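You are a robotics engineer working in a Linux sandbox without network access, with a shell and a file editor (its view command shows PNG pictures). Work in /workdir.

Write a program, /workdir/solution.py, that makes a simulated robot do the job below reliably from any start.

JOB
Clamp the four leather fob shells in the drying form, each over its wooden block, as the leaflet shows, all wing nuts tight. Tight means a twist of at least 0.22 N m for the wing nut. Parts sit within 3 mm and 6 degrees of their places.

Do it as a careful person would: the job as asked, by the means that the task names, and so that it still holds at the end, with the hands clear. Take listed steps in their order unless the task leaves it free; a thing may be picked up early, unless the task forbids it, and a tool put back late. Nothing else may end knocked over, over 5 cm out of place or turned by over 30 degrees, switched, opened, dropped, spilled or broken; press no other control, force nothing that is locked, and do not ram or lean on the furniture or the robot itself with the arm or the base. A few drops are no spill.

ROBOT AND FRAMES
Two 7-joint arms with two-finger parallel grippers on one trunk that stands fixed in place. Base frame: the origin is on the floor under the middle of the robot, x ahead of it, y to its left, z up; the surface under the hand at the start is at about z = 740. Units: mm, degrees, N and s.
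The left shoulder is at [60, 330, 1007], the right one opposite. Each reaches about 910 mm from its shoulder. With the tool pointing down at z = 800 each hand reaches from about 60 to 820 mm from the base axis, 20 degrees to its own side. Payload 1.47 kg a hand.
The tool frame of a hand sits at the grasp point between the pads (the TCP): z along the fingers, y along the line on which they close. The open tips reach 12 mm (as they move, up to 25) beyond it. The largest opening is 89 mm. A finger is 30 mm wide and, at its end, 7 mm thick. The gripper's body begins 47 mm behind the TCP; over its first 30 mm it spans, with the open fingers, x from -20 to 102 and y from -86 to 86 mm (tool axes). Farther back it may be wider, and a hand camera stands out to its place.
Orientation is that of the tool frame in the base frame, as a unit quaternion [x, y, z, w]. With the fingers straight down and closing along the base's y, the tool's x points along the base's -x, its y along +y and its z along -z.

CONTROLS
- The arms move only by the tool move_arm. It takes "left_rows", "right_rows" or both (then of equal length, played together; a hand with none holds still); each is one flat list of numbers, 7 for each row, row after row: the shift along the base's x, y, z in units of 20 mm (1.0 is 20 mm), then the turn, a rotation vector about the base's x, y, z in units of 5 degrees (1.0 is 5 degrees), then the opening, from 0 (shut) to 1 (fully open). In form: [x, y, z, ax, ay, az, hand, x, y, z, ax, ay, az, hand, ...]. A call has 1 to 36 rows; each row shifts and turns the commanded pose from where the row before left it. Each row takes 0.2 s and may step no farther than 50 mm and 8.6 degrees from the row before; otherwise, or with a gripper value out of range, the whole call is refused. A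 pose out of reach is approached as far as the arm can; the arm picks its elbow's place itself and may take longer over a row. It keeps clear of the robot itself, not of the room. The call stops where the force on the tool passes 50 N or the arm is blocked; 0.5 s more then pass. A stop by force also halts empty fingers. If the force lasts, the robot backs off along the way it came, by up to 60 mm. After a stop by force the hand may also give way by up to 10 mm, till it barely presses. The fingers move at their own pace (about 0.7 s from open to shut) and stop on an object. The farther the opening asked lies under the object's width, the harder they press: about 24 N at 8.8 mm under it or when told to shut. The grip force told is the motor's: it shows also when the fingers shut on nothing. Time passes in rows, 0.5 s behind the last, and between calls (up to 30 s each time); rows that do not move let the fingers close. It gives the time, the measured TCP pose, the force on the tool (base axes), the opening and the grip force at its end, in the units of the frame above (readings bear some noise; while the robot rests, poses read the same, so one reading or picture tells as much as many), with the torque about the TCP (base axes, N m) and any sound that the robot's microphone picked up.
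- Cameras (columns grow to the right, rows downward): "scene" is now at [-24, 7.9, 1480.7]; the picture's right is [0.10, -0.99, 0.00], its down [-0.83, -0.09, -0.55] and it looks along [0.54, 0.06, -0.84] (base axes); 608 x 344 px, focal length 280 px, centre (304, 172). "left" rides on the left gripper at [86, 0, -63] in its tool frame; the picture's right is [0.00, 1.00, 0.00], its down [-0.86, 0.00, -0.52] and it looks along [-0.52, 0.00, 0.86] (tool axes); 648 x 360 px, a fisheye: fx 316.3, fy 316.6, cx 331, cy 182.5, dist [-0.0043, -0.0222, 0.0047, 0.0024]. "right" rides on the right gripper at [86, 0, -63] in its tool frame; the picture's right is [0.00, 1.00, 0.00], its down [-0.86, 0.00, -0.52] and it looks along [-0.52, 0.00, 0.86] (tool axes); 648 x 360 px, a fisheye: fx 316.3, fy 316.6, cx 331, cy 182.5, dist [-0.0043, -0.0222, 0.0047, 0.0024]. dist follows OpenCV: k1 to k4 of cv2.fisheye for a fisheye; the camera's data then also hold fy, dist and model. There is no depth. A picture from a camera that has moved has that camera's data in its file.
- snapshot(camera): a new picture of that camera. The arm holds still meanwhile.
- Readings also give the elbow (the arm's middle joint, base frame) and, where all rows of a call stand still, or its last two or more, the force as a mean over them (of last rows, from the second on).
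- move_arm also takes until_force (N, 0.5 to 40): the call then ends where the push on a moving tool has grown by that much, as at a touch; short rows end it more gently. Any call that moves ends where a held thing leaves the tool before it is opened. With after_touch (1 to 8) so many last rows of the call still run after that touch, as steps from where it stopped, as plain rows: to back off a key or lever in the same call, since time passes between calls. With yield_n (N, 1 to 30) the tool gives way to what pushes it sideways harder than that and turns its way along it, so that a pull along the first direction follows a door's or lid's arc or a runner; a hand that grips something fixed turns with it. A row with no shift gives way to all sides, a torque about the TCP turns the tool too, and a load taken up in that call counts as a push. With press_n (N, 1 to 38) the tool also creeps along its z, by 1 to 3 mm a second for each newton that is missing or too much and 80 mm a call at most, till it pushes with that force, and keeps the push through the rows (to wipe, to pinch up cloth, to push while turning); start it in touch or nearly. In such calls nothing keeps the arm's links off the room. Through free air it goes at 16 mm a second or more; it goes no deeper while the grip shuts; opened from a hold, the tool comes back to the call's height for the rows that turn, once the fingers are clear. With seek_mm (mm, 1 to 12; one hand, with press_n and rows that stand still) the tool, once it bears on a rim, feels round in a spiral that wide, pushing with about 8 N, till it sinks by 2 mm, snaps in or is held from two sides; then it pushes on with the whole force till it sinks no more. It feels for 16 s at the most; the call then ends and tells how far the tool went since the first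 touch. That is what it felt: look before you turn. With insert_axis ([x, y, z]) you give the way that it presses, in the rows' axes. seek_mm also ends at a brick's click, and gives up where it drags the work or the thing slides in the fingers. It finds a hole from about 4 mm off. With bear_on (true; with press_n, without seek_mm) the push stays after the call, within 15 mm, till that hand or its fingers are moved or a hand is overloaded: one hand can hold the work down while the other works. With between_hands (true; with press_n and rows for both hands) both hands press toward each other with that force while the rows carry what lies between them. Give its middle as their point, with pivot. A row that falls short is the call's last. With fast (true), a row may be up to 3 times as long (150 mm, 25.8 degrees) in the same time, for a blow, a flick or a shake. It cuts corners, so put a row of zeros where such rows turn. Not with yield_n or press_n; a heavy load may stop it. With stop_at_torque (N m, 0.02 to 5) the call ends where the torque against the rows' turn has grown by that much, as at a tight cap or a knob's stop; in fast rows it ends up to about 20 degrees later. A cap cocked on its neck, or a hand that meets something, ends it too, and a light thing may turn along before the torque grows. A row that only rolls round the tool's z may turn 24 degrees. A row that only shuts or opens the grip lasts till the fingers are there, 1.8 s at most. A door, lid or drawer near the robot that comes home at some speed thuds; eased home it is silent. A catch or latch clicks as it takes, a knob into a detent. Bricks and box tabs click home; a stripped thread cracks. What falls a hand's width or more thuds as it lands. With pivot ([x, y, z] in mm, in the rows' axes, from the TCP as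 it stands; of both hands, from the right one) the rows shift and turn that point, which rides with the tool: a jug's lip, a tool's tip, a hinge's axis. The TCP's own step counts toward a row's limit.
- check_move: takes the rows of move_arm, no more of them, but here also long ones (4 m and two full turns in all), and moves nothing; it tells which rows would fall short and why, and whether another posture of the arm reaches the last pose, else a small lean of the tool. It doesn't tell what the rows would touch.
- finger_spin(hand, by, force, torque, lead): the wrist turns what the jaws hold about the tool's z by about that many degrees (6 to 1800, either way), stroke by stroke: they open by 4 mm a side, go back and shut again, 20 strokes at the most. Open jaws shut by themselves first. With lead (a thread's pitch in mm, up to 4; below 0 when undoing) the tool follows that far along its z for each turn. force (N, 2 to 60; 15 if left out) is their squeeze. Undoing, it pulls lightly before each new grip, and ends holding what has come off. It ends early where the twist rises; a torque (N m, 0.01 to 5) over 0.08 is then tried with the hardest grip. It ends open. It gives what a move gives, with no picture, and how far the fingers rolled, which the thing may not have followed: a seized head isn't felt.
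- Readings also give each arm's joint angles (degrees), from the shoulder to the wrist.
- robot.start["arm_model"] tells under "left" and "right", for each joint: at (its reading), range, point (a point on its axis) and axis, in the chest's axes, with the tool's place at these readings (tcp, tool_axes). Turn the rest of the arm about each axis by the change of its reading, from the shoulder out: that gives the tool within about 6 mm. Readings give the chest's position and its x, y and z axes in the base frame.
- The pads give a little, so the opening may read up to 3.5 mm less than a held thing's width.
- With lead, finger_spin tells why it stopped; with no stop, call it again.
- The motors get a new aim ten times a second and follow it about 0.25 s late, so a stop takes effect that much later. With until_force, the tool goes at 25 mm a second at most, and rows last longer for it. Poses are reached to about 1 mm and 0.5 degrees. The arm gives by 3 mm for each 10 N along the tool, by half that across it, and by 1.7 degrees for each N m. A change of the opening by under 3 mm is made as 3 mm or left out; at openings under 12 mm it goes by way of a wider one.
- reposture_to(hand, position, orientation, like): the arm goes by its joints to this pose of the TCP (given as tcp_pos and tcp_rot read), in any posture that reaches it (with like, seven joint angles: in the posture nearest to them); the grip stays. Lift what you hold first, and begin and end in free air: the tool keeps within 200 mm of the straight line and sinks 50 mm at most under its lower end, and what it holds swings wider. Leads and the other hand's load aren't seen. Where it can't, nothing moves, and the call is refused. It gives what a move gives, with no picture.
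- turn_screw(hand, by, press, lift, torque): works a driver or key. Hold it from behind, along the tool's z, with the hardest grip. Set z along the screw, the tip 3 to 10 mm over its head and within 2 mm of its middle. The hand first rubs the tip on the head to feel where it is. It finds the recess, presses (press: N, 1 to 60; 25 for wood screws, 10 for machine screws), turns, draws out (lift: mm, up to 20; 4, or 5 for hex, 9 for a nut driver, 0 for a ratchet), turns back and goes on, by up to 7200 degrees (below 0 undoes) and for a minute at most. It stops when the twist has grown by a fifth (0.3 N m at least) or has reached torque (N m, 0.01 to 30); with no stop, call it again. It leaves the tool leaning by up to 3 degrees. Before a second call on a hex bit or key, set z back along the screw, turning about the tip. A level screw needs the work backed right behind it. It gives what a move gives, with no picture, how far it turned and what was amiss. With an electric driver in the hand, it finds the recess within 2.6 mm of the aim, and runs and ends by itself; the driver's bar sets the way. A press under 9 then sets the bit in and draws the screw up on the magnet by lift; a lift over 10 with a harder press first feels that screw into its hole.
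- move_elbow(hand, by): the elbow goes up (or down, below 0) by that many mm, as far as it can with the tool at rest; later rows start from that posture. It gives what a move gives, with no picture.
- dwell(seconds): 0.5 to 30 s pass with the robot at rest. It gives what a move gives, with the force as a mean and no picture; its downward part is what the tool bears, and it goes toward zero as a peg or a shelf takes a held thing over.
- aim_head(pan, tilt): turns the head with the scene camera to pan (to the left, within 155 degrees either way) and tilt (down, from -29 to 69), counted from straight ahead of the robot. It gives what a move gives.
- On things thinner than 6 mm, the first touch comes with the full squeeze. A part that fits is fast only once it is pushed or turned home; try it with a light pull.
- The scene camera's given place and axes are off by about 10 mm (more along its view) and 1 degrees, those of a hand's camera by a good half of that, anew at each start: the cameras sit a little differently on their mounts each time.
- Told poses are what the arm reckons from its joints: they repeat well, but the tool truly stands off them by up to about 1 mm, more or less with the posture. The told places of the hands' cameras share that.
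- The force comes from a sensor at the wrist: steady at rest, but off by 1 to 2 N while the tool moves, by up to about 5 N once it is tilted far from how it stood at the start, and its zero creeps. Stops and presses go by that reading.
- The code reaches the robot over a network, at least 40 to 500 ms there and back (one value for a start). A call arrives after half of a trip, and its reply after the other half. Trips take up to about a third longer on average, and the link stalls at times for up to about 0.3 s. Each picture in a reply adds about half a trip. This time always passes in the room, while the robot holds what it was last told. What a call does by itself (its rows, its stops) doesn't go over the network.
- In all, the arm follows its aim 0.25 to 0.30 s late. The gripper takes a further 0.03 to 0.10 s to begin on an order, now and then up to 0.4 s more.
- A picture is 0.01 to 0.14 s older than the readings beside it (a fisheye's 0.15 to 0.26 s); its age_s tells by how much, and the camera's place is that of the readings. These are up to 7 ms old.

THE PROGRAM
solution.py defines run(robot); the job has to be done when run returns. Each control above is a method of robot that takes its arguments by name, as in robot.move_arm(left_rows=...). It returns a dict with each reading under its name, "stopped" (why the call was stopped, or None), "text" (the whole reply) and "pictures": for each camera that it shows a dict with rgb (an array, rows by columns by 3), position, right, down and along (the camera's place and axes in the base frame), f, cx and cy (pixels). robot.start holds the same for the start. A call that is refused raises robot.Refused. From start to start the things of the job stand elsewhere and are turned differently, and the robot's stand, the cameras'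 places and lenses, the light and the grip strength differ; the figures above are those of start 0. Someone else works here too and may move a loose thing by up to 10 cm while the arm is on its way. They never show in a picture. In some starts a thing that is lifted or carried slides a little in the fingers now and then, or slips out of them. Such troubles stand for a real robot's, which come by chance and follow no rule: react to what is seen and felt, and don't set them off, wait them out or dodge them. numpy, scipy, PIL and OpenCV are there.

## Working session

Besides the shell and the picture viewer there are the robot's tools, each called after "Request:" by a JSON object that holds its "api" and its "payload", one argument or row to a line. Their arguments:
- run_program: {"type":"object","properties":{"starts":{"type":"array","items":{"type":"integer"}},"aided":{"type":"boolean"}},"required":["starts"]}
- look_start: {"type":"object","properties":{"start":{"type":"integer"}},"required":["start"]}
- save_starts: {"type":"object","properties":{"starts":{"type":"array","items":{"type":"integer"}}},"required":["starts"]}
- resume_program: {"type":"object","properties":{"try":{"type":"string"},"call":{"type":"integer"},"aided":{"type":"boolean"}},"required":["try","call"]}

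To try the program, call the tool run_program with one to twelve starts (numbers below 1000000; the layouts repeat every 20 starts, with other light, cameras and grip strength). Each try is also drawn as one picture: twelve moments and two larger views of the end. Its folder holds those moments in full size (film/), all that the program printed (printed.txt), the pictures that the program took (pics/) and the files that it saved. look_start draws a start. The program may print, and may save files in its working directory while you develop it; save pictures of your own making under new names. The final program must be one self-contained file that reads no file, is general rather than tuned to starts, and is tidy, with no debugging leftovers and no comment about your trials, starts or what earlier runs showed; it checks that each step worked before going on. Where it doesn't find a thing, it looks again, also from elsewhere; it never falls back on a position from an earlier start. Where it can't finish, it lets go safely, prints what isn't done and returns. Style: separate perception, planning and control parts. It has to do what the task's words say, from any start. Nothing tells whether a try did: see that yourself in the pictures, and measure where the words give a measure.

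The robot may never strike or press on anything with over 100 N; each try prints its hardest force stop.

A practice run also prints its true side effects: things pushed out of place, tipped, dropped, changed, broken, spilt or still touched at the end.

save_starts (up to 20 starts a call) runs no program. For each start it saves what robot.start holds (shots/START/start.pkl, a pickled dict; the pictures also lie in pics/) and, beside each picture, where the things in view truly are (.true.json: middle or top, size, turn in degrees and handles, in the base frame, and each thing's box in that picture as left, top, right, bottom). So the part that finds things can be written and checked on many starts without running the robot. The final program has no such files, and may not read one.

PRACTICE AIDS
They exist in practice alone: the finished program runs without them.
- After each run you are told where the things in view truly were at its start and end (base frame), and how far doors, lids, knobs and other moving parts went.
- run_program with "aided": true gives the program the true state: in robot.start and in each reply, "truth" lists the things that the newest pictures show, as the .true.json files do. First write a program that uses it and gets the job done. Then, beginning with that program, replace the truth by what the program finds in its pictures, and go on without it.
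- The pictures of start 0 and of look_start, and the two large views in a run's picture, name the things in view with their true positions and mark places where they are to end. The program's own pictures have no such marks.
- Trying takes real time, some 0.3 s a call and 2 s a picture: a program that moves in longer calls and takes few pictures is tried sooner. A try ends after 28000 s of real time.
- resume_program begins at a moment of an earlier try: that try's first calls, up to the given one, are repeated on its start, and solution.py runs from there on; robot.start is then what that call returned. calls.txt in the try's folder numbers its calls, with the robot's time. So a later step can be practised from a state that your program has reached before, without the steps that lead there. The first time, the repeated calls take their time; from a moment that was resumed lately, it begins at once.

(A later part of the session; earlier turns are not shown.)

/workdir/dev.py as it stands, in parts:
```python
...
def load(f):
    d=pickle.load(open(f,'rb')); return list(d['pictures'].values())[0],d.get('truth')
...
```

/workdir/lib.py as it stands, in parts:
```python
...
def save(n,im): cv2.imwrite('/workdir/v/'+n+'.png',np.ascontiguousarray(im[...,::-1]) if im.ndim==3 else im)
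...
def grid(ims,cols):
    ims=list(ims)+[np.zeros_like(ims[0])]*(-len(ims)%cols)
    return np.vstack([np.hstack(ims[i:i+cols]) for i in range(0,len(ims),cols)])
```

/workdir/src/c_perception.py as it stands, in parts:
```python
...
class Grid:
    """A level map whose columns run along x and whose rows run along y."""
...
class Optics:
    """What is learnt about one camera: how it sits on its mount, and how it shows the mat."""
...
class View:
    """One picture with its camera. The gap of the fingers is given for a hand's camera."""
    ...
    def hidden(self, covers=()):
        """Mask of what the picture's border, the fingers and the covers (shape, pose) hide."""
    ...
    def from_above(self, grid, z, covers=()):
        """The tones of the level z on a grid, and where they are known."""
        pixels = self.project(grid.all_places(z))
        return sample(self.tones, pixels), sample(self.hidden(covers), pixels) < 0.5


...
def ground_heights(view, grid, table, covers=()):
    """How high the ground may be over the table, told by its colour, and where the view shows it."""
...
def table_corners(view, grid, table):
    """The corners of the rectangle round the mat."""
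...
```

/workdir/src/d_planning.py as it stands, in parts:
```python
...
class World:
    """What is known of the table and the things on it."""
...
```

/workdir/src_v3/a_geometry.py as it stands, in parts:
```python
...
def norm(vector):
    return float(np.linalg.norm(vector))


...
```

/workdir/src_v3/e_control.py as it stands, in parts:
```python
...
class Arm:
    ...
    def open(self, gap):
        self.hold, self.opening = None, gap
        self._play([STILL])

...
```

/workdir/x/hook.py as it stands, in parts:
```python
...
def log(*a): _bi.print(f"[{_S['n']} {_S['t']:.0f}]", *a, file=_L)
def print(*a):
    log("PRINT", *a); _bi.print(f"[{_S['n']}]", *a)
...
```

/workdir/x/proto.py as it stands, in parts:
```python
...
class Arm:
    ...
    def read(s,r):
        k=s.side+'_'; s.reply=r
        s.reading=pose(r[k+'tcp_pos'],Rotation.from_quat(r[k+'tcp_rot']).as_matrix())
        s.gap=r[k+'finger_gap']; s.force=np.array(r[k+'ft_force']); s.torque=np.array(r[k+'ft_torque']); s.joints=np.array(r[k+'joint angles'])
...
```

```bash
cd /workdir; for d in runs/017*; do echo $d; head -6 $d/log.txt | cut -c1-120; done
```

```text
runs/017_start141
[0 0] start [382.8, 82.9, 1080.5]
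[1 4]    . reposture l 0 {'hand': 'left'} [397.5 420.9 980. ] tw 0.1 ln 0.1 gap 88.8 F [-0.1, 0.0, 0.0] T [0.0, -0.01, -
[2 8]    . reposture r 0 {'hand': 'right'} [ 376.8 -478.   979.9] tw 0.1 ln 0.2 gap 88.8 F [0.0, 0.1, 0.2] T [-0.01, 0.0
[3 9]    . aim_head r 0 {'pan': 0, 'tilt': 52} [ 376.9 -477.8  980.1] tw 0.2 ln 0.2 gap 88.8 F [0.1, 0.2, 0.1] T [-0.03,
[4 9]    . snapshot scene
[5 13]    . reposture l 0 {'hand': 'left'} [397.7 420.7 980.1] tw 0.0 ln 0.1 gap 88.8 F [-0.1, 0.0, -0.1] T [-0.01, -0.0
runs/017_start142
[0 0] start [388.8, 251.6, 1089.6]
[0 0] INJECT on
[1 4]    . reposture l 0 {'hand': 'left'} [377.1 477.6 979.4] tw 0.1 ln 0.2 gap 88.8 F [0.0, -0.1, 0.2] T [0.01, 0.0, 0.
[2 7]    . reposture r 0 {'hand': 'right'} [ 408.  -360.2  979.4] tw -0.1 ln 0.2 gap 88.8 F [-0.3, -0.2, -0.4] T [0.02, 
[3 9]    . aim_head r 0 {'pan': 0, 'tilt': 52} [ 408.3 -360.2  979.7] tw -0.1 ln 0.2 gap 88.8 F [-0.2, -0.2, -0.5] T [0.
[4 9]    . snapshot scene
runs/017_start143
[0 0] start [422.9, 186.9, 1039.8]
[1 4]    . reposture l 0 {'hand': 'left'} [408.5 300.  979.6] tw -0.0 ln 0.0 gap 88.8 F [0.2, -0.1, -0.4] T [0.02, 0.03,
[2 7]    . reposture r 0 {'hand': 'right'} [ 408.4 -360.   980. ] tw -0.1 ln 0.2 gap 88.8 F [-0.2, -0.3, -0.1] T [0.05, 
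[3 9]    . aim_head r 0 {'pan': 0, 'tilt': 52} [ 408.6 -359.9  980.2] tw 0.1 ln 0.3 gap 88.8 F [0.0, 0.0, 0.0] T [0.0, 0
[4 9]    . snapshot scene
[5 11]    . reposture l 0 {'hand': 'left'} [408.7 299.9 979.8] tw -0.1 ln 0.0 gap 88.8 F [0.0, 0.1, -0.3] T [-0.02, 0.01
runs/017_start144
[0 0] start [395.8, 357.9, 1086.0]
[1 4]    . reposture l 0 {'hand': 'left'} [377.1 477.8 979.9] tw -0.0 ln 0.1 gap 88.7 F [-0.4, -0.4, 0.3] T [0.06, -0.06
[2 8]    . reposture r 0 {'hand': 'right'} [ 408.9 -360.8  980.4] tw 0.0 ln 0.2 gap 88.7 F [0.0, 0.2, 0.5] T [-0.03, 0.0
[3 9]    . aim_head r 0 {'pan': 0, 'tilt': 52} [ 409.  -360.6  980.2] tw 0.1 ln 0.2 gap 88.7 F [-0.1, 0.3, 0.3] T [-0.05
[4 9]    . snapshot scene
[5 13]    . reposture l 0 {'hand': 'left'} [377.  477.8 979.9] tw 0.1 ln 0.2 gap 88.7 F [-0.3, -0.2, 0.0] T [0.03, -0.05
runs/017_start145
[0 0] start [439.8, 144.3, 1047.8]
[1 4]    . reposture l 0 {'hand': 'left'} [397.9 420.8 979.8] tw 0.0 ln 0.2 gap 88.9 F [-0.1, 0.0, 0.0] T [0.01, -0.02, 
[2 8]    . reposture r 0 {'hand': 'right'} [ 377.1 -477.6  980. ] tw -0.2 ln 0.2 gap 88.9 F [-0.2, 0.5, 0.2] T [-0.08, -
[3 9]    . aim_head r 0 {'pan': 0, 'tilt': 52} [ 377.2 -477.6  980.3] tw -0.1 ln 0.2 gap 88.9 F [-0.1, 0.5, 0.2] T [-0.0
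[4 9]    . snapshot scene
[5 12]    . reposture l 0 {'hand': 'left'} [398.2 420.6 980. ] tw -0.1 ln 0.2 gap 88.9 F [0.0, 0.1, 0.1] T [-0.01, 0.01,
runs/017_start146
[0 0] start [406.4, 221.7, 1049.3]
[1 4]    . reposture l 0 {'hand': 'left'} [376.6 478.2 979.8] tw -0.1 ln 0.3 gap 88.8 F [0.2, 0.2, -0.4] T [-0.02, 0.02,
[2 8]    . reposture r 0 {'hand': 'right'} [ 398.3 -420.5  979.9] tw -0.1 ln 0.2 gap 88.8 F [0.2, 0.0, 0.1] T [0.0, 0.02
[3 9]    . aim_head r 0 {'pan': 0, 'tilt': 52} [ 398.3 -420.5  979.9] tw 0.0 ln 0.2 gap 88.8 F [0.2, 0.0, 0.1] T [0.01, 
[4 9]    . snapshot scene
[5 12]    . reposture l 0 {'hand': 'left'} [376.9 478.  980. ] tw -0.1 ln 0.3 gap 88.8 F [-0.1, 0.1, 0.0] T [-0.01, -0.0
runs/017_start147
[0 0] start [438.3, 225.2, 1007.4]
[1 4]    . reposture l 0 {'hand': 'left'} [377.2 478.1 979.7] tw -0.2 ln 0.1 gap 88.7 F [-0.2, -0.1, 0.1] T [0.02, -0.03
[2 8]    . reposture r 0 {'hand': 'right'} [ 408.7 -360.1  980. ] tw 0.1 ln 0.4 gap 88.7 F [-0.2, 0.2, -0.4] T [-0.02, -
[3 10]    . aim_head r 0 {'pan': 0, 'tilt': 52} [ 408.7 -360.1  980. ] tw 0.2 ln 0.3 gap 88.7 F [-0.2, -0.2, -0.3] T [0.
[4 10]    . snapshot scene
[5 14]    . reposture l 0 {'hand': 'left'} [377.4 478.  979.8] tw -0.2 ln 0.1 gap 88.7 F [0.0, -0.3, -0.3] T [0.05, -0.0
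runs/017_start148
[0 0] start [385.4, 255.1, 1064.6]
[1 4]    . reposture l 0 {'hand': 'left'} [377.3 477.9 980.1] tw -0.0 ln 0.3 gap 88.9 F [0.3, -0.4, 0.0] T [0.06, 0.04, 
[2 7]    . reposture r 0 {'hand': 'right'} [ 408.3 -360.   980. ] tw -0.1 ln 0.2 gap 88.9 F [0.1, 0.3, -0.3] T [-0.05, 0
[3 9]    . aim_head r 0 {'pan': 0, 'tilt': 52} [ 408.6 -359.9  980. ] tw -0.0 ln 0.2 gap 88.9 F [0.0, 0.1, -0.4] T [-0.0
[4 9]    . snapshot scene
[5 12]    . reposture l 0 {'hand': 'left'} [377.2 477.9 980. ] tw -0.2 ln 0.2 gap 88.9 F [0.0, -0.2, 0.0] T [0.02, 0.0, 
runs/017_start149
[0 0] start [482.3, 268.3, 990.8]
[0 0] INJECT on
[1 4]    . reposture l 0 {'hand': 'left'} [377.2 477.9 979.6] tw 0.1 ln 0.4 gap 89.0 F [0.2, -0.1, -0.2] T [0.02, 0.02, 
[2 8]    . reposture r 0 {'hand': 'right'} [ 408.7 -361.   979.3] tw 0.2 ln 0.1 gap 89.0 F [0.2, 0.0, -0.1] T [-0.01, 0.
[3 9]    . aim_head r 0 {'pan': 0, 'tilt': 52} [ 408.9 -360.9  979.5] tw 0.2 ln 0.1 gap 89.0 F [0.1, 0.1, -0.1] T [-0.02
[4 9]    . snapshot scene
runs/017_start150
[0 0] start [436.4, 153.6, 1016.8]
[0 0] INJECT on
[1 4]    . reposture l 0 {'hand': 'left'} [376.9 477.7 979.7] tw 0.1 ln 0.2 gap 88.8 F [0.3, 0.3, 0.2] T [-0.05, 0.04, 0
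[2 8]    . reposture r 0 {'hand': 'right'} [ 377.1 -477.9  980.3] tw -0.1 ln 0.3 gap 88.8 F [-0.3, -0.1, 0.0] T [0.01, -
[3 9]    . aim_head r 0 {'pan': 0, 'tilt': 52} [ 377.1 -477.9  980.2] tw -0.1 ln 0.3 gap 88.8 F [-0.3, 0.0, 0.2] T [0.0,
[4 9]    . snapshot scene
runs/017_start151
[0 0] start [399.2, 233.6, 1060.7]
[0 0] INJECT on
[1 4]    . reposture l 0 {'hand': 'left'} [376.9 478.2 979.7] tw 0.1 ln 0.0 gap 88.7 F [-0.1, 0.2, -0.1] T [-0.04, -0.02
[2 7]    . reposture r 0 {'hand': 'right'} [ 408.6 -361.1  980.3] tw 0.1 ln 0.4 gap 88.7 F [0.2, -0.1, 0.4] T [0.01, 0.0
[3 9]    . aim_head r 0 {'pan': 0, 'tilt': 52} [ 408.8 -361.   980.3] tw 0.2 ln 0.4 gap 88.7 F [0.3, 0.3, 0.3] T [-0.04,
[4 9]    . snapshot scene
runs/017_start154
[0 0] start [431.8, 338.6, 1043.2]
[1 4]    . reposture l 0 {'hand': 'left'} [377.1 477.9 979.9] tw 0.1 ln 0.3 gap 88.7 F [-0.1, 0.1, 0.1] T [-0.02, -0.01,
[2 8]    . reposture r 0 {'hand': 'right'} [ 408.7 -360.2  979.7] tw -0.2 ln 0.2 gap 88.7 F [0.0, 0.2, 0.0] T [-0.03, 0.
[3 9]    . aim_head r 0 {'pan': 0, 'tilt': 52} [ 408.7 -360.2  979.6] tw -0.2 ln 0.1 gap 88.7 F [-0.1, 0.1, 0.0] T [-0.0
[4 9]    . snapshot scene
[5 12]    . reposture l 0 {'hand': 'left'} [377.2 477.9 980.1] tw 0.2 ln 0.3 gap 88.7 F [-0.1, 0.3, 0.1] T [-0.04, -0.01
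```

```bash
cd /workdir; cat > t50.py <<'E'
from lib import *
def pic(f):
    p=json.load(open(f[:-4]+'.json')); p['rgb']=cv2.imread(f)[...,::-1].copy(); return p
run=sys.argv[1]
o=Optics(); w=World(); ims=[]
for f in sorted(glob.glob(f'runs/{run}/pics/*scene.png'))[:2]:
    v=View(pic(f),o); c=table_corners(v,w.grid,w.table); print(c, o.mat_samples)
    h,k=ground_heights(v,w.grid,w.table)
    im=pic(f)['rgb']; im2=im.copy(); im2[np.linalg.norm(v.tones[...,1:],axis=2)<0.09]=(255,0,255)
    ims.append(np.hstack([im,im2]))
save('a',np.vstack(ims))
E
python3 t50.py 017_start143
```

```text
[[ 638.43  390.82]
 [1008.91 -171.18]
 [1051.12 -143.35]
 [ 680.64  418.65]] []
[[1008. -164.]
 [1107. -164.]
 [1107. -122.]
 [1008. -122.]] []
```

View /workdir/v/a.png

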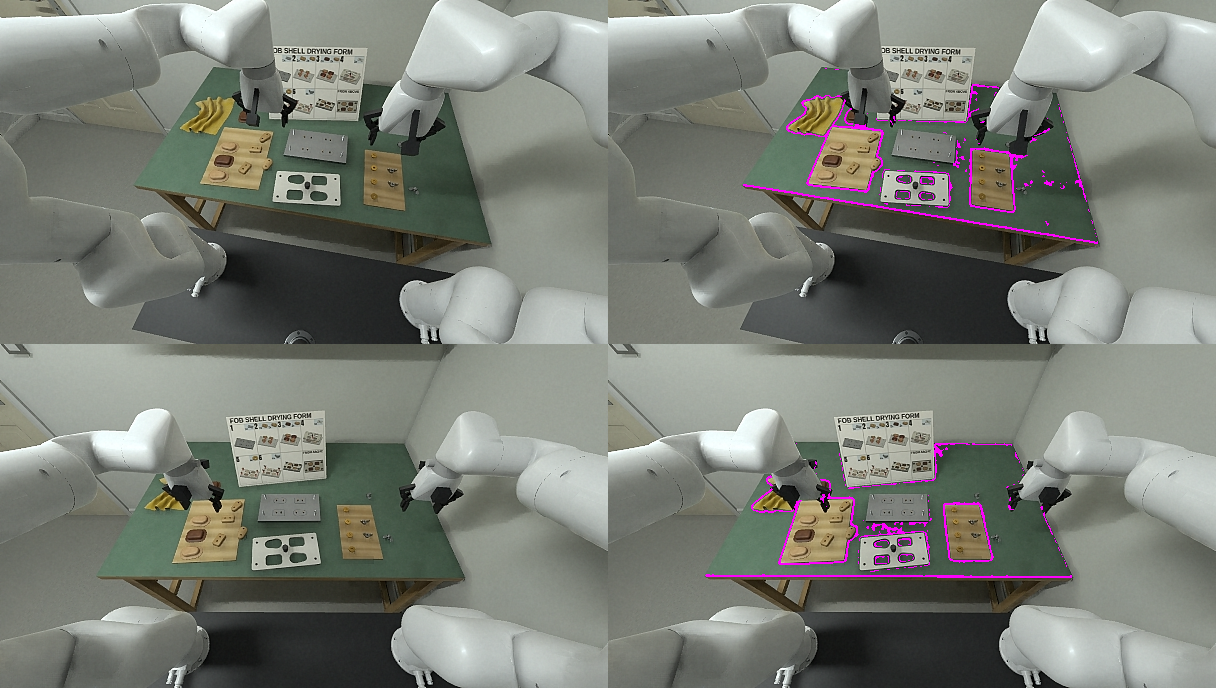

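```bash
cd /workdir; ls shots | tr '\n' ' '; nproc; free -g | head -2
```

```text
0 1 10 11 12 13 14 141 142 143 144 145 146 147 148 149 15 150 151 154 16 17 18 19 2 3 4 5 6 7 8 9 2
               total        used        free      shared  buff/cache   available
Mem:               3           0           3           0           0           3
```

Request:
{"api": "save_starts", "payload": {
  "starts": [1000,1001,1002,1003,1004,1005,1006,1007,1008,1009,1010,1011,1012,1013,1014,1015,1016,1017,1018,1019]
}}

```text
shots/1000: start.pkl, pics/000_scene.true.json, pics/000_right.true.json, pics/000_left.true.json
shots/1001: start.pkl, pics/000_scene.true.json, pics/000_right.true.json, pics/000_left.true.json
shots/1002: start.pkl, pics/000_scene.true.json, pics/000_right.true.json, pics/000_left.true.json
shots/1003: start.pkl, pics/000_scene.true.json, pics/000_right.true.json, pics/000_left.true.json
shots/1004: start.pkl, pics/000_scene.true.json, pics/000_right.true.json, pics/000_left.true.json
shots/1005: start.pkl, pics/000_scene.true.json, pics/000_right.true.json, pics/000_left.true.json
shots/1006: start.pkl, pics/000_scene.true.json, pics/000_right.true.json, pics/000_left.true.json
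shots/1007: start.pkl, pics/000_scene.true.json, pics/000_right.true.json, pics/000_left.true.json
shots/1008: start.pkl, pics/000_scene.true.json, pics/000_right.true.json, pics/000_left.true.json
shots/1009: start.pkl, pics/000_scene.true.json, pics/000_right.true.json, pics/000_left.true.json
shots/1010: start.pkl, pics/000_scene.true.json, pics/000_right.true.json, pics/000_left.true.json
shots/1011: start.pkl, pics/000_scene.true.json, pics/000_right.true.json, pics/000_left.true.json
shots/1012: start.pkl, pics/000_scene.true.json, pics/000_right.true.json, pics/000_left.true.json
shots/1013: start.pkl, pics/000_scene.true.json, pics/000_right.true.json, pics/000_left.true.json
shots/1014: start.pkl, pics/000_scene.true.json, pics/000_right.true.json, pics/000_left.true.json
shots/1015: start.pkl, pics/000_scene.true.json, pics/000_right.true.json, pics/000_left.true.json
shots/1016: start.pkl, pics/000_scene.true.json, pics/000_right.true.json, pics/000_left.true.json
shots/1017: start.pkl, pics/000_scene.true.json, pics/000_right.true.json, pics/000_left.true.json
shots/1018: start.pkl, pics/000_scene.true.json, pics/000_right.true.json, pics/000_left.true.json
shots/1019: start.pkl, pics/000_scene.true.json, pics/000_right.true.json, pics/000_left.true.json
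```

Request:
{"api": "save_starts", "payload": {
  "starts": [1020,1021,1022,1023,1024,1025,1026,1027,1028,1029,1030,1031,1032,1033,1034,1035,1036,1037,1038,1039]
}}

```text
shots/1020: start.pkl, pics/000_scene.true.json, pics/000_right.true.json, pics/000_left.true.json
shots/1021: start.pkl, pics/000_scene.true.json, pics/000_right.true.json, pics/000_left.true.json
shots/1022: start.pkl, pics/000_scene.true.json, pics/000_right.true.json, pics/000_left.true.json
shots/1023: start.pkl, pics/000_scene.true.json, pics/000_right.true.json, pics/000_left.true.json
shots/1024: start.pkl, pics/000_scene.true.json, pics/000_right.true.json, pics/000_left.true.json
shots/1025: start.pkl, pics/000_scene.true.json, pics/000_right.true.json, pics/000_left.true.json
shots/1026: start.pkl, pics/000_scene.true.json, pics/000_right.true.json, pics/000_left.true.json
shots/1027: start.pkl, pics/000_scene.true.json, pics/000_right.true.json, pics/000_left.true.json
shots/1028: start.pkl, pics/000_scene.true.json, pics/000_right.true.json, pics/000_left.true.json
shots/1029: start.pkl, pics/000_scene.true.json, pics/000_right.true.json, pics/000_left.true.json
shots/1030: start.pkl, pics/000_scene.true.json, pics/000_right.true.json, pics/000_left.true.json
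shots/1031: start.pkl, pics/000_scene.true.json, pics/000_right.true.json, pics/000_left.true.json
shots/1032: start.pkl, pics/000_scene.true.json, pics/000_right.true.json, pics/000_left.true.json
shots/1033: start.pkl, pics/000_scene.true.json, pics/000_right.true.json, pics/000_left.true.json
shots/1034: start.pkl, pics/000_scene.true.json, pics/000_right.true.json, pics/000_left.true.json
shots/1035: start.pkl, pics/000_scene.true.json, pics/000_right.true.json, pics/000_left.true.json
shots/1036: start.pkl, pics/000_scene.true.json, pics/000_right.true.json, pics/000_left.true.json
shots/1037: start.pkl, pics/000_scene.true.json, pics/000_right.true.json, pics/000_left.true.json
shots/1038: start.pkl, pics/000_scene.true.json, pics/000_right.true.json, pics/000_left.true.json
shots/1039: start.pkl, pics/000_scene.true.json, pics/000_right.true.json, pics/000_left.true.json
```

Request:
{"api": "save_starts", "payload": {
  "starts": [1040,1041,1042,1043,1044,1045,1046,1047,1048,1049,1050,1051,1052,1053,1054,1055,1056,1057,1058,1059]
}}

```text
shots/1040: start.pkl, pics/000_scene.true.json, pics/000_right.true.json, pics/000_left.true.json
shots/1041: start.pkl, pics/000_scene.true.json, pics/000_right.true.json, pics/000_left.true.json
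shots/1042: start.pkl, pics/000_scene.true.json, pics/000_right.true.json, pics/000_left.true.json
shots/1043: start.pkl, pics/000_scene.true.json, pics/000_right.true.json, pics/000_left.true.json
shots/1044: start.pkl, pics/000_scene.true.json, pics/000_right.true.json, pics/000_left.true.json
shots/1045: start.pkl, pics/000_scene.true.json, pics/000_right.true.json, pics/000_left.true.json
shots/1046: start.pkl, pics/000_scene.true.json, pics/000_right.true.json, pics/000_left.true.json
shots/1047: start.pkl, pics/000_scene.true.json, pics/000_right.true.json, pics/000_left.true.json
shots/1048: start.pkl, pics/000_scene.true.json, pics/000_right.true.json, pics/000_left.true.json
shots/1049: start.pkl, pics/000_scene.true.json, pics/000_right.true.json, pics/000_left.true.json
shots/1050: start.pkl, pics/000_scene.true.json, pics/000_right.true.json, pics/000_left.true.json
shots/1051: start.pkl, pics/000_scene.true.json, pics/000_right.true.json, pics/000_left.true.json
shots/1052: start.pkl, pics/000_scene.true.json, pics/000_right.true.json, pics/000_left.true.json
shots/1053: start.pkl, pics/000_scene.true.json, pics/000_right.true.json, pics/000_left.true.json
shots/1054: start.pkl, pics/000_scene.true.json, pics/000_right.true.json, pics/000_left.true.json
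shots/1055: start.pkl, pics/000_scene.true.json, pics/000_right.true.json, pics/000_left.true.json
shots/1056: start.pkl, pics/000_scene.true.json, pics/000_right.true.json, pics/000_left.true.json
shots/1057: start.pkl, pics/000_scene.true.json, pics/000_right.true.json, pics/000_left.true.json
shots/1058: start.pkl, pics/000_scene.true.json, pics/000_right.true.json, pics/000_left.true.json
shots/1059: start.pkl, pics/000_scene.true.json, pics/000_right.true.json, pics/000_left.true.json
```

```bash
cd /workdir; cat > t51.py <<'E'
from lib import *
rows=[]
for s in sorted(map(int,os.listdir('shots'))):
    st=pickle.load(open(f'shots/{s}/start.pkl','rb'))
    out=[]
    for cam in ('scene','left','right'):
        p=st['pictures'][cam]; o=Optics(); o.mat_colour=lambda t:0
        v=View(p,o,None if cam=='scene' else 88.8)
        g=Grid((330,-450),(800,450),5.0)
        t,k=v.from_above(g,740); t=t[k]
        green=(t[:,2]-t[:,1]>0.2)&(t[:,1]<-0.03)&(t[:,0]>np.log(40))
        b,r,y=v.tones.reshape(-1,3)[::7].T; g2=(y-r>0.2)&(r<-0.03)&(b>np.log(40))
        out+= [len(t)/1000,green.mean(),*np.median(t[green],0),g2.mean()]
    rows.append([s]+out); print(s, '  |'.join(' '.join(f'{x:6.2f}' for x in out[i:i+6]) for i in (0,6,12)))
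r=np.array(rows); print(np.nanmean(r,0)); print(np.nanstd(r,0))
E
python3 t51.py 2>&1 | grep -v Warn
```

```text
  return _methods._mean(a, axis=axis, dtype=dtype,
  ret = um.true_divide(
0  17.20   0.39   4.50  -0.10   0.28   0.18  | 15.38   0.46   4.39  -0.10   0.29   0.36  | 16.49   0.46   4.48  -0.10   0.28   0.39
1  17.20   0.35   4.55  -0.08   0.27   0.10  | 15.91   0.42   4.60  -0.12   0.24   0.34  | 16.05   0.41   4.43  -0.14   0.25   0.39
2  17.20   0.41   4.37  -0.12   0.28   0.16  | 14.94   0.45   4.33  -0.17   0.25   0.35  | 14.79   0.51   4.32  -0.13   0.26   0.44
3  17.20   0.49   4.59  -0.12   0.21   0.12  | 14.88   0.50   4.60  -0.16   0.22   0.37  | 15.89   0.52   4.67  -0.14   0.22   0.42
4  17.20   0.54   4.55  -0.16   0.21   0.12  | 15.86   0.57   4.56  -0.14   0.25   0.36  | 15.88   0.59   4.66  -0.19   0.19   0.45
5  17.20   0.40   4.45  -0.16   0.24   0.08  | 16.11   0.40   4.50  -0.12   0.27   0.28  | 15.53   0.42   4.60  -0.12   0.27   0.37
6  17.20   0.49   4.42  -0.13   0.21   0.15  | 16.03   0.50   4.40  -0.15   0.20   0.37  | 15.43   0.53   4.43  -0.08   0.24   0.43
7  17.20   0.38   4.65  -0.14   0.21   0.08  | 12.51   0.43   4.65  -0.12   0.23   0.35  | 15.46   0.48   4.61  -0.15   0.21   0.41
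8  17.20   0.44   4.42  -0.13   0.23   0.10  | 10.69   0.54   4.44  -0.18   0.17   0.38  | 16.01   0.51   4.49  -0.17   0.18   0.43
9  17.20   0.44   4.59  -0.07   0.27   0.18  | 16.17   0.50   4.49  -0.12   0.26   0.35  | 14.72   0.52   4.45  -0.11   0.26   0.42
10  17.20   0.44   4.55  -0.19   0.21   0.14  | 15.53   0.44   4.51  -0.12   0.28   0.39  | 14.28   0.40   4.44  -0.05   0.28   0.38
11  17.20   0.46   4.56  -0.12   0.24   0.16  | 13.23   0.46   4.37  -0.14   0.26   0.37  | 15.72   0.47   4.38  -0.12   0.26   0.38
12  17.20   0.39   4.47  -0.15   0.22   0.16  | 16.17   0.43   4.31  -0.13   0.24   0.35  | 16.49   0.41   4.52  -0.13   0.23   0.38
13  17.20   0.44   4.47  -0.17   0.18   0.14  |  9.23   0.20   4.55  -0.14   0.18   0.29  | 15.39   0.45   4.39  -0.15   0.21   0.39
14  17.20   0.44   4.53  -0.06   0.26   0.09  | 12.03   0.45   4.59  -0.12   0.23   0.38  | 15.76   0.55   4.56  -0.17   0.18   0.43
15  17.20   0.33   4.36  -0.10   0.29   0.10  | 15.48   0.41   4.48  -0.07   0.30   0.33  | 15.03   0.43   4.59  -0.17   0.22   0.41
16  17.20   0.45   4.56  -0.14   0.22   0.11  | 15.22   0.48   4.53  -0.12   0.24   0.35  | 15.91   0.52   4.43  -0.15   0.22   0.41
17  17.20   0.49   4.49  -0.11   0.23   0.15  | 16.20   0.53   4.40  -0.14   0.21   0.38  | 15.76   0.54   4.52  -0.12   0.22   0.42
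18  17.20   0.37   4.55  -0.11   0.25   0.18  | 15.53   0.47   4.45  -0.12   0.26   0.36  | 16.15   0.45   4.43  -0.12   0.27   0.39
19  17.20   0.47   4.49  -0.12   0.28   0.15  | 15.85   0.50   4.50  -0.12   0.27   0.35  | 15.73   0.52   4.56  -0.14   0.27   0.44
141  17.20   0.35   4.17  -0.14   0.21   0.11  | 16.17   0.40   4.69  -0.15   0.21   0.34  | 15.84   0.40   4.55  -0.15   0.20   0.39
142  17.20   0.42   4.33  -0.14   0.27   0.11  | 16.31   0.47   4.30  -0.14   0.26   0.34  | 15.00   0.50   4.36  -0.13   0.26   0.44
143  17.20   0.49   4.50  -0.22   0.19   0.11  | 15.75   0.49   4.59  -0.14   0.23   0.41  | 16.05   0.50   4.55  -0.15   0.23   0.42
144  17.20   0.50   4.49  -0.10   0.27   0.10  | 15.30   0.54   4.70  -0.12   0.25   0.35  | 15.17   0.57   4.54  -0.11   0.28   0.45
145  17.20   0.35   4.59  -0.12   0.26   0.06  | 15.90   0.37   4.68  -0.09   0.27   0.34  | 16.12   0.35   4.69  -0.09   0.26   0.35
146  17.20   0.46   4.44  -0.12   0.27   0.11  | 15.84   0.51   4.37  -0.13   0.26   0.37  | 15.03   0.53   4.38  -0.11   0.26   0.44
147  17.20   0.41   4.40  -0.17   0.21   0.10  | 14.66   0.42   4.52  -0.14   0.22   0.37  | 15.32   0.46   4.55  -0.09   0.25   0.40
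148  17.20   0.49   4.54  -0.15   0.25   0.14  | 15.96   0.50   4.40  -0.14   0.25   0.39  | 15.30   0.54   4.54  -0.18   0.22   0.46
149  17.20   0.45   4.53  -0.14   0.22   0.17  | 12.64   0.48   4.62  -0.18   0.21   0.37  | 16.10   0.50   4.53  -0.17   0.22   0.40
150  17.20   0.37   4.59  -0.13   0.24   0.14  | 15.32   0.45   4.71  -0.14   0.24   0.39  | 12.80   0.51   4.64  -0.17   0.20   0.47
151  17.20   0.46   4.48  -0.18   0.18   0.20  | 16.05   0.50   4.65  -0.21   0.17   0.36  | 14.78   0.49   4.66  -0.21   0.14   0.42
154  17.20   0.48   4.35  -0.16   0.24   0.10  | 14.33   0.53   4.48  -0.20   0.22   0.40  | 14.70   0.56   4.31  -0.18   0.23   0.46
1000  17.20   0.43   4.59  -0.13   0.26   0.14  | 15.59   0.45   4.61  -0.09   0.31   0.36  | 13.27   0.55   4.69  -0.20   0.21   0.47
1001  17.20   0.39   4.38  -0.11   0.23   0.20  | 15.65   0.41   4.33  -0.15   0.18   0.34  | 16.16   0.40   4.32  -0.10   0.23   0.38
1002  17.20   0.43   4.54  -0.14   0.20   0.15  | 16.16   0.44   4.49  -0.09   0.25   0.34  | 16.01   0.48   4.54  -0.15   0.22   0.38
1003  17.20   0.42   4.62  -0.12   0.22   0.13  | 12.79   0.49   4.62  -0.12   0.25   0.38  | 16.04   0.51   4.58  -0.17   0.19   0.44
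1004  17.20   0.51   4.60  -0.13   0.27   0.11  | 16.20   0.52   4.65  -0.09   0.29   0.31  | 15.37   0.58   4.66  -0.17   0.24   0.45
1005  17.20   0.36   4.64  -0.14   0.21   0.08  | 15.81   0.40   4.76  -0.16   0.18   0.35  | 12.58   0.46   4.65  -0.17   0.18   0.48
1006  17.20   0.47   4.31  -0.14   0.24   0.12  | 13.38   0.50   4.47  -0.14   0.23   0.37  | 15.47   0.53   4.45  -0.15   0.24   0.44
1007  17.20   0.42   4.34  -0.10   0.21   0.09  | 14.78   0.43   4.40  -0.13   0.22   0.35  | 16.04   0.46   4.37  -0.12   0.19   0.37
1008  17.20   0.51   4.54  -0.17   0.23   0.15  | 15.49   0.50   4.43  -0.17   0.23   0.38  | 15.74   0.50   4.59  -0.11   0.27   0.43
1009  17.20   0.43   4.55  -0.10   0.25   0.11  | 14.13   0.48   4.57  -0.13   0.24   0.35  | 15.33   0.51   4.65  -0.13   0.20   0.43
1010  17.20   0.35   4.53  -0.08   0.27   0.09  | 16.21   0.45   4.70  -0.14   0.26   0.37  | 15.75   0.45   4.50  -0.14   0.24   0.42
1011  17.20   0.48   4.32  -0.15   0.22   0.11  | 16.26   0.48   4.28  -0.15   0.21   0.34  | 15.65   0.48   4.34  -0.18   0.19   0.38
1012  17.20   0.32   4.80  -0.06   0.31   0.13  | 14.71   0.46   4.65  -0.14   0.27   0.36  | 14.10   0.42   4.61  -0.13   0.28   0.42
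1013  17.20   0.41   4.63  -0.15   0.20   0.17  | 14.75   0.44   4.66  -0.14   0.22   0.35  | 15.95   0.46   4.63  -0.18   0.18   0.38
1014  17.20   0.52   4.46  -0.09   0.24   0.12  |  9.12   0.41   4.71  -0.11   0.22   0.21  | 15.28   0.54   4.52  -0.11   0.22   0.42
1015  17.20   0.38   4.57  -0.13   0.26   0.18  | 15.77   0.42   4.57  -0.10   0.29   0.34  | 16.09   0.39   4.52  -0.09   0.28   0.38
1016  17.20   0.43   4.53  -0.11   0.23   0.13  |  9.81   0.45   4.55  -0.12   0.24   0.34  | 14.90   0.52   4.54  -0.10   0.25   0.45
1017  17.20   0.49   4.46  -0.15   0.19   0.10  | 11.36   0.55   4.38  -0.24   0.16   0.40  | 15.27   0.00    nan    nan    nan   0.00
1018  17.20   0.40   4.44  -0.14   0.19   0.12  | 16.29   0.46   4.41  -0.13   0.24   0.34  | 15.25   0.47   4.63  -0.17   0.19   0.42
1019  17.20   0.38   4.35  -0.09   0.27   0.10  | 16.30   0.48   4.43  -0.10   0.25   0.36  | 16.05   0.02   4.36  -0.03   0.34   0.03
1020  17.20   0.37   4.41  -0.11   0.24   0.13  | 16.09   0.47   4.41  -0.15   0.23   0.38  | 15.65   0.47   4.35  -0.17   0.22   0.43
1021  17.20   0.42   4.44  -0.17   0.18   0.12  | 15.55   0.41   4.66  -0.16   0.18   0.35  | 14.65   0.43   4.39  -0.19   0.14   0.43
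1022  17.20   0.46   4.70  -0.11   0.25   0.18  | 16.40   0.46   4.72  -0.10   0.23   0.33  | 15.64   0.29   4.70  -0.04   0.30   0.24
1023  17.20   0.52   4.53  -0.21   0.15   0.13  | 16.51   0.51   4.26  -0.17   0.18   0.37  | 16.00   0.51   4.51  -0.17   0.16   0.41
1024  17.20   0.57   4.65  -0.17   0.21   0.16  | 16.11   0.58   4.64  -0.14   0.24   0.35  | 13.51   0.57   4.66  -0.14   0.22   0.46
1025  17.20   0.34   4.48  -0.09   0.26   0.11  | 15.31   0.41   4.51  -0.13   0.24   0.34  | 14.14   0.43   4.55  -0.12   0.24   0.41
1026  17.20   0.47   4.61  -0.11   0.23   0.11  | 16.05   0.52   4.76  -0.12   0.26   0.36  | 14.84   0.54   4.63  -0.11   0.24   0.44
1027  17.20   0.46   4.62  -0.17   0.23   0.15  | 16.49   0.43   4.65  -0.08   0.26   0.34  | 16.16   0.47   4.60  -0.15   0.22   0.40
1028  17.20   0.46   4.56  -0.16   0.20   0.11  | 16.40   0.51   4.69  -0.17   0.20   0.37  | 16.10   0.50   4.69  -0.12   0.22   0.41
1029  17.20   0.46   4.35  -0.12   0.23   0.12  | 13.65   0.47   4.47  -0.14   0.23   0.36  | 15.97   0.50   4.49  -0.12   0.23   0.39
1030  17.20   0.35   4.61  -0.06   0.28   0.14  | 16.15   0.46   4.74  -0.17   0.19   0.38  | 15.77   0.47   4.62  -0.17   0.20   0.42
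1031  17.20   0.45   4.50  -0.15   0.22   0.21  | 14.27   0.46   4.60  -0.15   0.21   0.37  | 15.95   0.47   4.45  -0.13   0.23   0.37
1032  17.20   0.41   4.49  -0.13   0.24   0.16  | 15.35   0.46   4.44  -0.18   0.22   0.35  | 16.37   0.41   4.41  -0.14   0.23   0.39
1033  17.20   0.46   4.44  -0.20   0.18   0.21  | 16.16   0.45   4.64  -0.14   0.20   0.32  | 15.82   0.44   4.43  -0.15   0.18   0.36
1034  17.20   0.53   4.58  -0.14   0.22   0.10  | 16.19   0.54   4.58  -0.12   0.25   0.35  | 15.53   0.56   4.53  -0.26   0.14   0.45
1035  17.20   0.42   4.48  -0.17   0.23   0.21  | 10.50   0.42   4.48  -0.20   0.20   0.37  | 15.43   0.43   4.52  -0.15   0.24   0.40
1036  17.20   0.42   4.46  -0.09   0.26   0.14  | 15.13   0.48   4.62  -0.12   0.20   0.36  | 15.32   0.51   4.69  -0.12   0.25   0.44
1037  17.20   0.45   4.60  -0.08   0.27   0.09  | 15.70   0.49   4.49  -0.07   0.29   0.35  | 15.16   0.54   4.55  -0.07   0.31   0.44
1038  17.20   0.39   4.62  -0.11   0.24   0.17  | 13.42   0.48   4.61  -0.14   0.23   0.36  | 15.36   0.46   4.62  -0.13   0.25   0.41
1039  17.20   0.48   4.35  -0.11   0.25   0.14  | 10.23   0.47   4.50  -0.12   0.25   0.35  | 15.84   0.51   4.43  -0.18   0.19   0.43
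1040  17.20   0.43   4.45  -0.19   0.15   0.18  | 16.13   0.46   4.50  -0.18   0.17   0.39  | 16.23   0.46   4.48  -0.12   0.20   0.39
1041  17.20   0.40   4.55  -0.12   0.26   0.14  | 15.81   0.42   4.31  -0.15   0.25   0.35  | 16.41   0.40   4.64  -0.13   0.25   0.37
1042  17.20   0.45   4.71  -0.09   0.23   0.18  |  9.91   0.34   4.83  -0.12   0.21   0.36  | 15.59   0.50   4.62  -0.13   0.22   0.40
1043  17.20   0.49   4.31  -0.12   0.25   0.09  | 16.23   0.47   4.47  -0.10   0.28   0.36  | 16.23   0.46   4.16  -0.06   0.32   0.37
1044  17.20   0.55   4.51  -0.19   0.17   0.09  | 16.28   0.57   4.54  -0.14   0.20   0.34  | 16.15   0.59   4.43  -0.15   0.21   0.38
1045  17.20   0.37   4.59  -0.20   0.13   0.10  | 14.88   0.39   4.69  -0.16   0.17   0.34  | 16.17   0.41   4.55  -0.20   0.16   0.37
1046  17.20   0.51   4.45  -0.22   0.16   0.12  | 15.94   0.53   4.39  -0.21   0.19   0.38  | 16.13   0.54   4.45  -0.23   0.17   0.42
1047  17.20   0.45   4.43  -0.13   0.20   0.16  | 16.24   0.45   4.37  -0.13   0.19   0.37  | 15.07   0.47   4.43  -0.15   0.17   0.39
1048  17.20   0.40   4.68  -0.11   0.24   0.17  | 15.63   0.49   4.67  -0.12   0.22   0.39  | 16.23   0.51   4.58  -0.12   0.22   0.42
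1049  17.20   0.44   4.41  -0.17   0.19   0.15  | 15.93   0.49   4.40  -0.17   0.20   0.37  | 16.21   0.49   4.39  -0.13   0.22   0.39
1050  17.20   0.37   4.61  -0.10   0.28   0.10  | 14.91   0.45   4.64  -0.15   0.24   0.39  | 16.25   0.47   4.68  -0.19   0.23   0.42
1051  17.20   0.44   4.54  -0.14   0.27   0.17  | 12.19   0.43   4.57  -0.16   0.23   0.36  | 14.82   0.49   4.24  -0.16   0.27   0.42
1052  17.20   0.36   4.56  -0.14   0.27   0.13  | 15.98   0.00   4.71  -0.03   0.34   0.00  | 16.25   0.37   3.90  -0.16   0.29   0.26
1053  17.20   0.44   4.59  -0.12   0.25   0.14  | 13.21   0.41   4.59  -0.11   0.25   0.32  | 15.15   0.05   4.62  -0.03   0.31   0.05
1054  17.20   0.48   4.48  -0.10   0.25   0.08  | 11.89   0.45   4.49  -0.09   0.24   0.39  | 16.29   0.56   4.40  -0.13   0.23   0.34
1055  17.20   0.33   4.46  -0.09   0.26   0.13  | 15.57   0.42   4.32  -0.09   0.26   0.34  | 14.96   0.36   4.38  -0.05   0.29   0.34
1056  17.20   0.41   4.42  -0.11   0.21   0.17  | 15.09   0.49   4.32  -0.18   0.19   0.36  | 14.72   0.52   4.47  -0.12   0.22   0.45
1057  17.20   0.51   4.64  -0.14   0.22   0.18  | 15.50   0.53   4.67  -0.18   0.20   0.40  | 15.78   0.55   4.76  -0.13   0.23   0.43
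1058  17.20   0.39   4.65  -0.11   0.23   0.14  | 13.51   0.49   4.73  -0.17   0.22   0.36  | 14.33   0.48   4.61  -0.12   0.25   0.43
1059  17.20   0.49   4.79  -0.16   0.22   0.11  | 12.13   0.48   4.67  -0.15   0.24   0.36  | 13.73   0.53   4.65  -0.11   0.25   0.41
[692.61  17.19   0.43   4.51  -0.13   0.23   0.13  14.81   0.46   4.54  -0.14   0.23   0.35  15.47   0.47   4.51  -0.14   0.23   0.4 ]
[463.19   0.     0.05   0.11   0.03   0.03   0.03   1.86   0.07   0.13   0.03   0.03   0.05   0.79   0.1    0.13   0.04   0.04   0.08]
```

```bash
cd /workdir; python3 - <<'E'
from lib import *
ims=[cv2.imread(f'shots/{s}/pics/000_{c}.png')[...,::-1] for s,c in ((1017,'right'),(1019,'right'),(1052,'left'),(1052,'right'),(1053,'right'),(1034,'right'))]
save('a',grid(ims,2))
E
```

```text
(no output)
```

View /workdir/v/a.png

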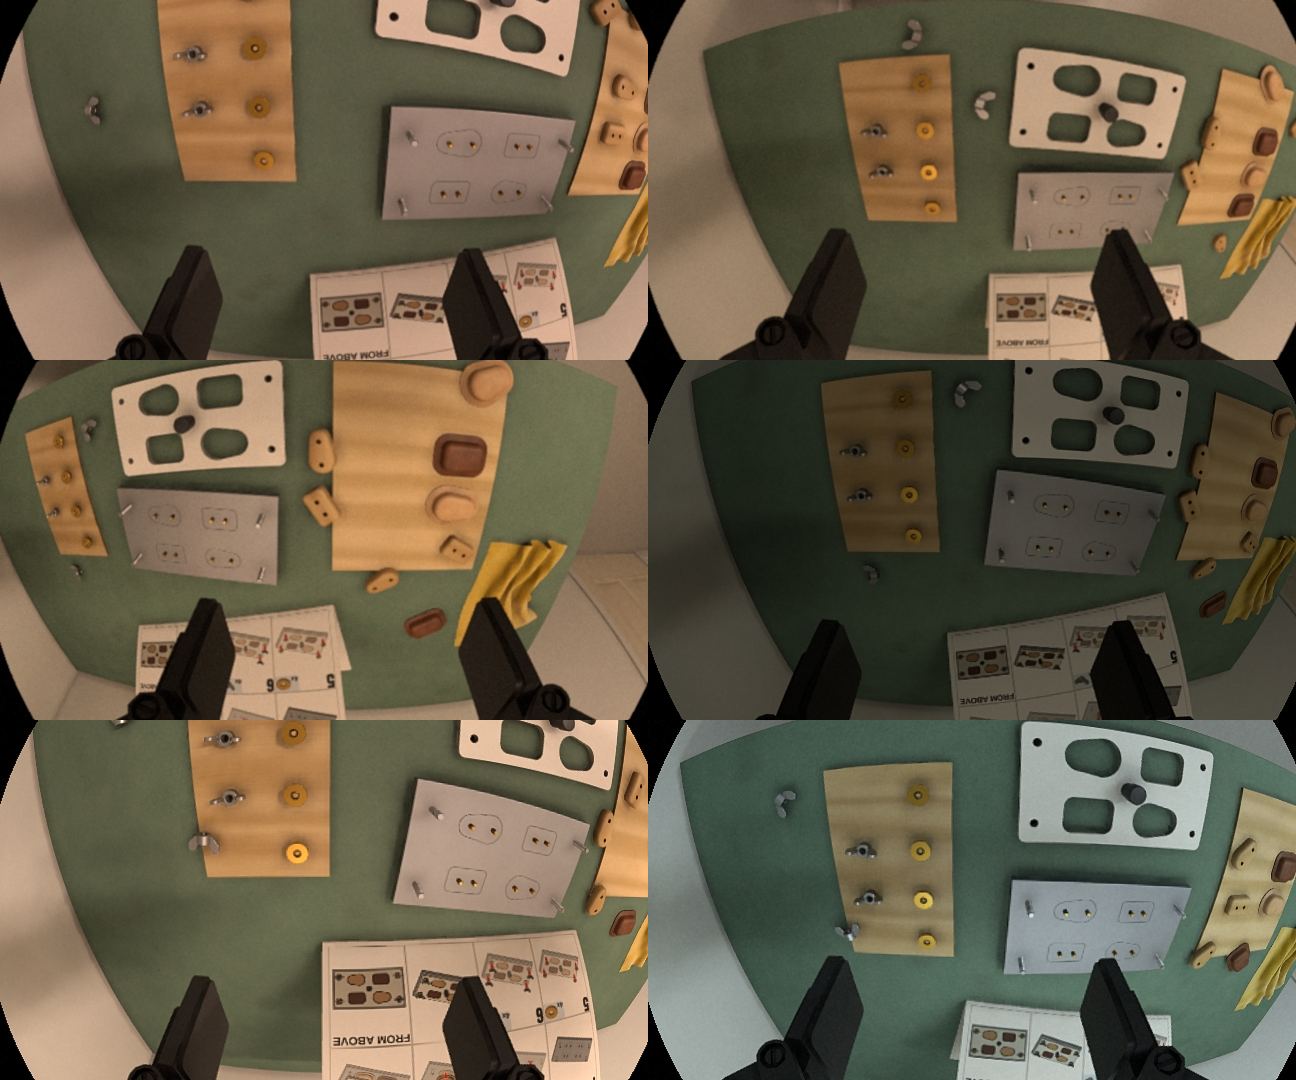

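```bash
cd /workdir; cat > t52.py <<'E'
from lib import *
def pic(f):
    p=json.load(open(f[:-4]+'.json')); p['rgb']=cv2.imread(f)[...,::-1].copy(); return p
for run in ('017_start141','017_start145','017_start154'):
  for cam in ('left','right'):
    out=[]
    for f in sorted(glob.glob(f'runs/{run}/pics/*{cam}.png'))[:40:2]:
        o=Optics(); o.mat_colour=lambda t:0
        v=View(pic(f),o,88.8); t=v.tones[v.hidden()<.5]
        green=(t[:,2]-t[:,1]>0.2)&(t[:,1]<-0.03)&(t[:,0]>np.log(40))
        out.append(f"{green.mean():.2f}:{np.median(t[green,0]):.2f},{np.median(t[green,1]):.2f},{np.median(t[green,2]):.2f}|{v.rgb.mean():.0f}" if green.mean()>.03 else '-')
    print(run,cam,' '.join(out))
print(open('runs/017_start141/pics/000_left.json').read())
E
python3 t52.py
```

```text
017_start141 left 0.38:4.71,-0.14,0.21|125 0.32:4.71,-0.13,0.20|107 0.36:4.54,-0.14,0.21|92 0.29:4.73,-0.14,0.21|124 0.45:4.91,-0.14,0.20|109 0.47:4.80,-0.13,0.21|127 0.14:4.51,-0.14,0.23|124 0.38:4.78,-0.14,0.21|126 0.21:4.73,-0.13,0.21|126 0.21:4.69,-0.13,0.21|125 0.37:4.65,-0.13,0.21|95 0.24:4.66,-0.13,0.20|117 0.30:4.69,-0.14,0.21|120 0.21:4.84,-0.14,0.20|114 0.47:4.37,-0.14,0.21|81 0.29:4.96,-0.14,0.20|123 0.21:4.70,-0.13,0.21|114 0.22:4.71,-0.13,0.21|121 0.30:5.02,-0.14,0.20|136 0.18:4.63,-0.13,0.21|107
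017_start141 right 0.45:4.48,-0.15,0.20|104 0.34:4.64,-0.14,0.19|97 0.43:4.62,-0.15,0.19|99 0.40:4.69,-0.15,0.19|107 0.71:4.49,-0.15,0.20|82 0.21:4.69,-0.15,0.20|108 0.24:4.72,-0.15,0.20|121 0.67:4.63,-0.15,0.20|94 0.45:4.64,-0.15,0.19|108 0.47:4.70,-0.14,0.19|112 0.34:4.76,-0.15,0.19|105 0.40:4.62,-0.15,0.19|93 0.37:4.68,-0.15,0.19|119 0.48:4.74,-0.15,0.19|110 0.47:4.59,-0.15,0.20|93 0.59:4.75,-0.15,0.19|112 0.59:4.76,-0.15,0.19|112 0.44:4.74,-0.14,0.18|96 0.32:4.55,-0.15,0.21|114 0.56:4.65,-0.15,0.20|106
017_start145 left 0.38:4.77,-0.09,0.26|125 0.28:4.70,-0.08,0.26|114 0.32:4.70,-0.09,0.27|109 0.29:4.82,-0.09,0.27|122 0.54:5.04,-0.08,0.25|124 0.42:4.70,-0.09,0.27|123 0.17:4.48,-0.09,0.27|117 0.14:4.60,-0.08,0.27|99 0.39:4.71,-0.08,0.27|108 0.26:4.67,-0.09,0.27|111 0.26:4.74,-0.09,0.27|119 0.30:4.63,-0.08,0.26|116 0.15:4.65,-0.08,0.26|97 0.33:4.62,-0.09,0.27|114 0.25:4.87,-0.08,0.26|115 0.17:4.72,-0.09,0.27|113 0.27:4.89,-0.09,0.27|127 0.41:4.50,-0.09,0.27|93 0.39:4.55,-0.09,0.27|104 0.26:5.01,-0.07,0.23|113
017_start145 right 0.40:4.63,-0.09,0.26|121 0.36:4.74,-0.08,0.25|117 0.39:4.72,-0.09,0.26|120 0.41:4.86,-0.09,0.26|128 0.64:4.65,-0.09,0.27|95 0.23:4.85,-0.09,0.26|135 0.27:4.94,-0.09,0.26|146 0.66:4.78,-0.09,0.26|99 0.47:4.83,-0.09,0.26|130 0.46:4.81,-0.09,0.26|126 0.54:4.93,-0.09,0.26|123 0.56:4.86,-0.09,0.26|133 0.37:4.74,-0.09,0.26|108 0.50:4.77,-0.09,0.26|116 0.49:4.78,-0.09,0.26|115 0.42:4.80,-0.09,0.26|107 0.46:4.90,-0.09,0.26|143 0.44:4.79,-0.09,0.26|129 0.59:4.91,-0.08,0.25|121 0.57:4.83,-0.08,0.25|109
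017_start154 left 0.46:4.62,-0.20,0.21|96 0.31:4.73,-0.18,0.20|106 0.31:4.65,-0.19,0.21|103 0.35:4.77,-0.19,0.21|110 0.48:4.88,-0.19,0.21|108 0.55:4.66,-0.19,0.21|96 0.37:4.61,-0.19,0.22|107 0.40:4.43,-0.19,0.22|96 0.62:4.77,-0.20,0.21|98 0.54:4.74,-0.19,0.21|111 0.24:4.66,-0.19,0.21|101 0.37:4.70,-0.19,0.22|112 0.31:4.70,-0.19,0.22|113 0.31:4.69,-0.19,0.22|113 0.31:4.55,-0.19,0.21|114 0.28:4.59,-0.18,0.22|101 0.48:4.95,-0.19,0.20|96 0.31:4.67,-0.18,0.21|97 0.32:4.71,-0.18,0.21|105 0.24:4.93,-0.20,0.20|113
017_start154 right 0.52:4.29,-0.18,0.23|76 0.35:4.28,-0.17,0.22|73 0.42:4.39,-0.17,0.22|82 0.36:4.53,-0.17,0.22|89 0.67:4.44,-0.18,0.23|71 0.77:4.45,-0.18,0.23|70 0.41:4.45,-0.18,0.23|86 0.40:4.50,-0.17,0.23|90 0.51:4.52,-0.17,0.22|90 0.49:4.34,-0.17,0.23|81 0.50:4.38,-0.17,0.23|82 0.51:4.41,-0.17,0.22|79 0.76:4.42,-0.18,0.23|74 0.76:4.48,-0.18,0.22|73 0.39:4.51,-0.17,0.23|91 0.51:4.35,-0.17,0.23|79
{"position": [296.2, 83.1, 1144.0], "right": [0.0009, 1.0, 0.0011], "down": [0.855, -0.0013, 0.5186], "along": [0.5186, 0.0004, -0.855], "f": 316.3, "cx": 331.0, "cy": 182.5, "fy": 316.6, "dist": [-0.0043, -0.0222, 0.0047, 0.0024], "model": "fisheye", "age_s": 0.247}
```

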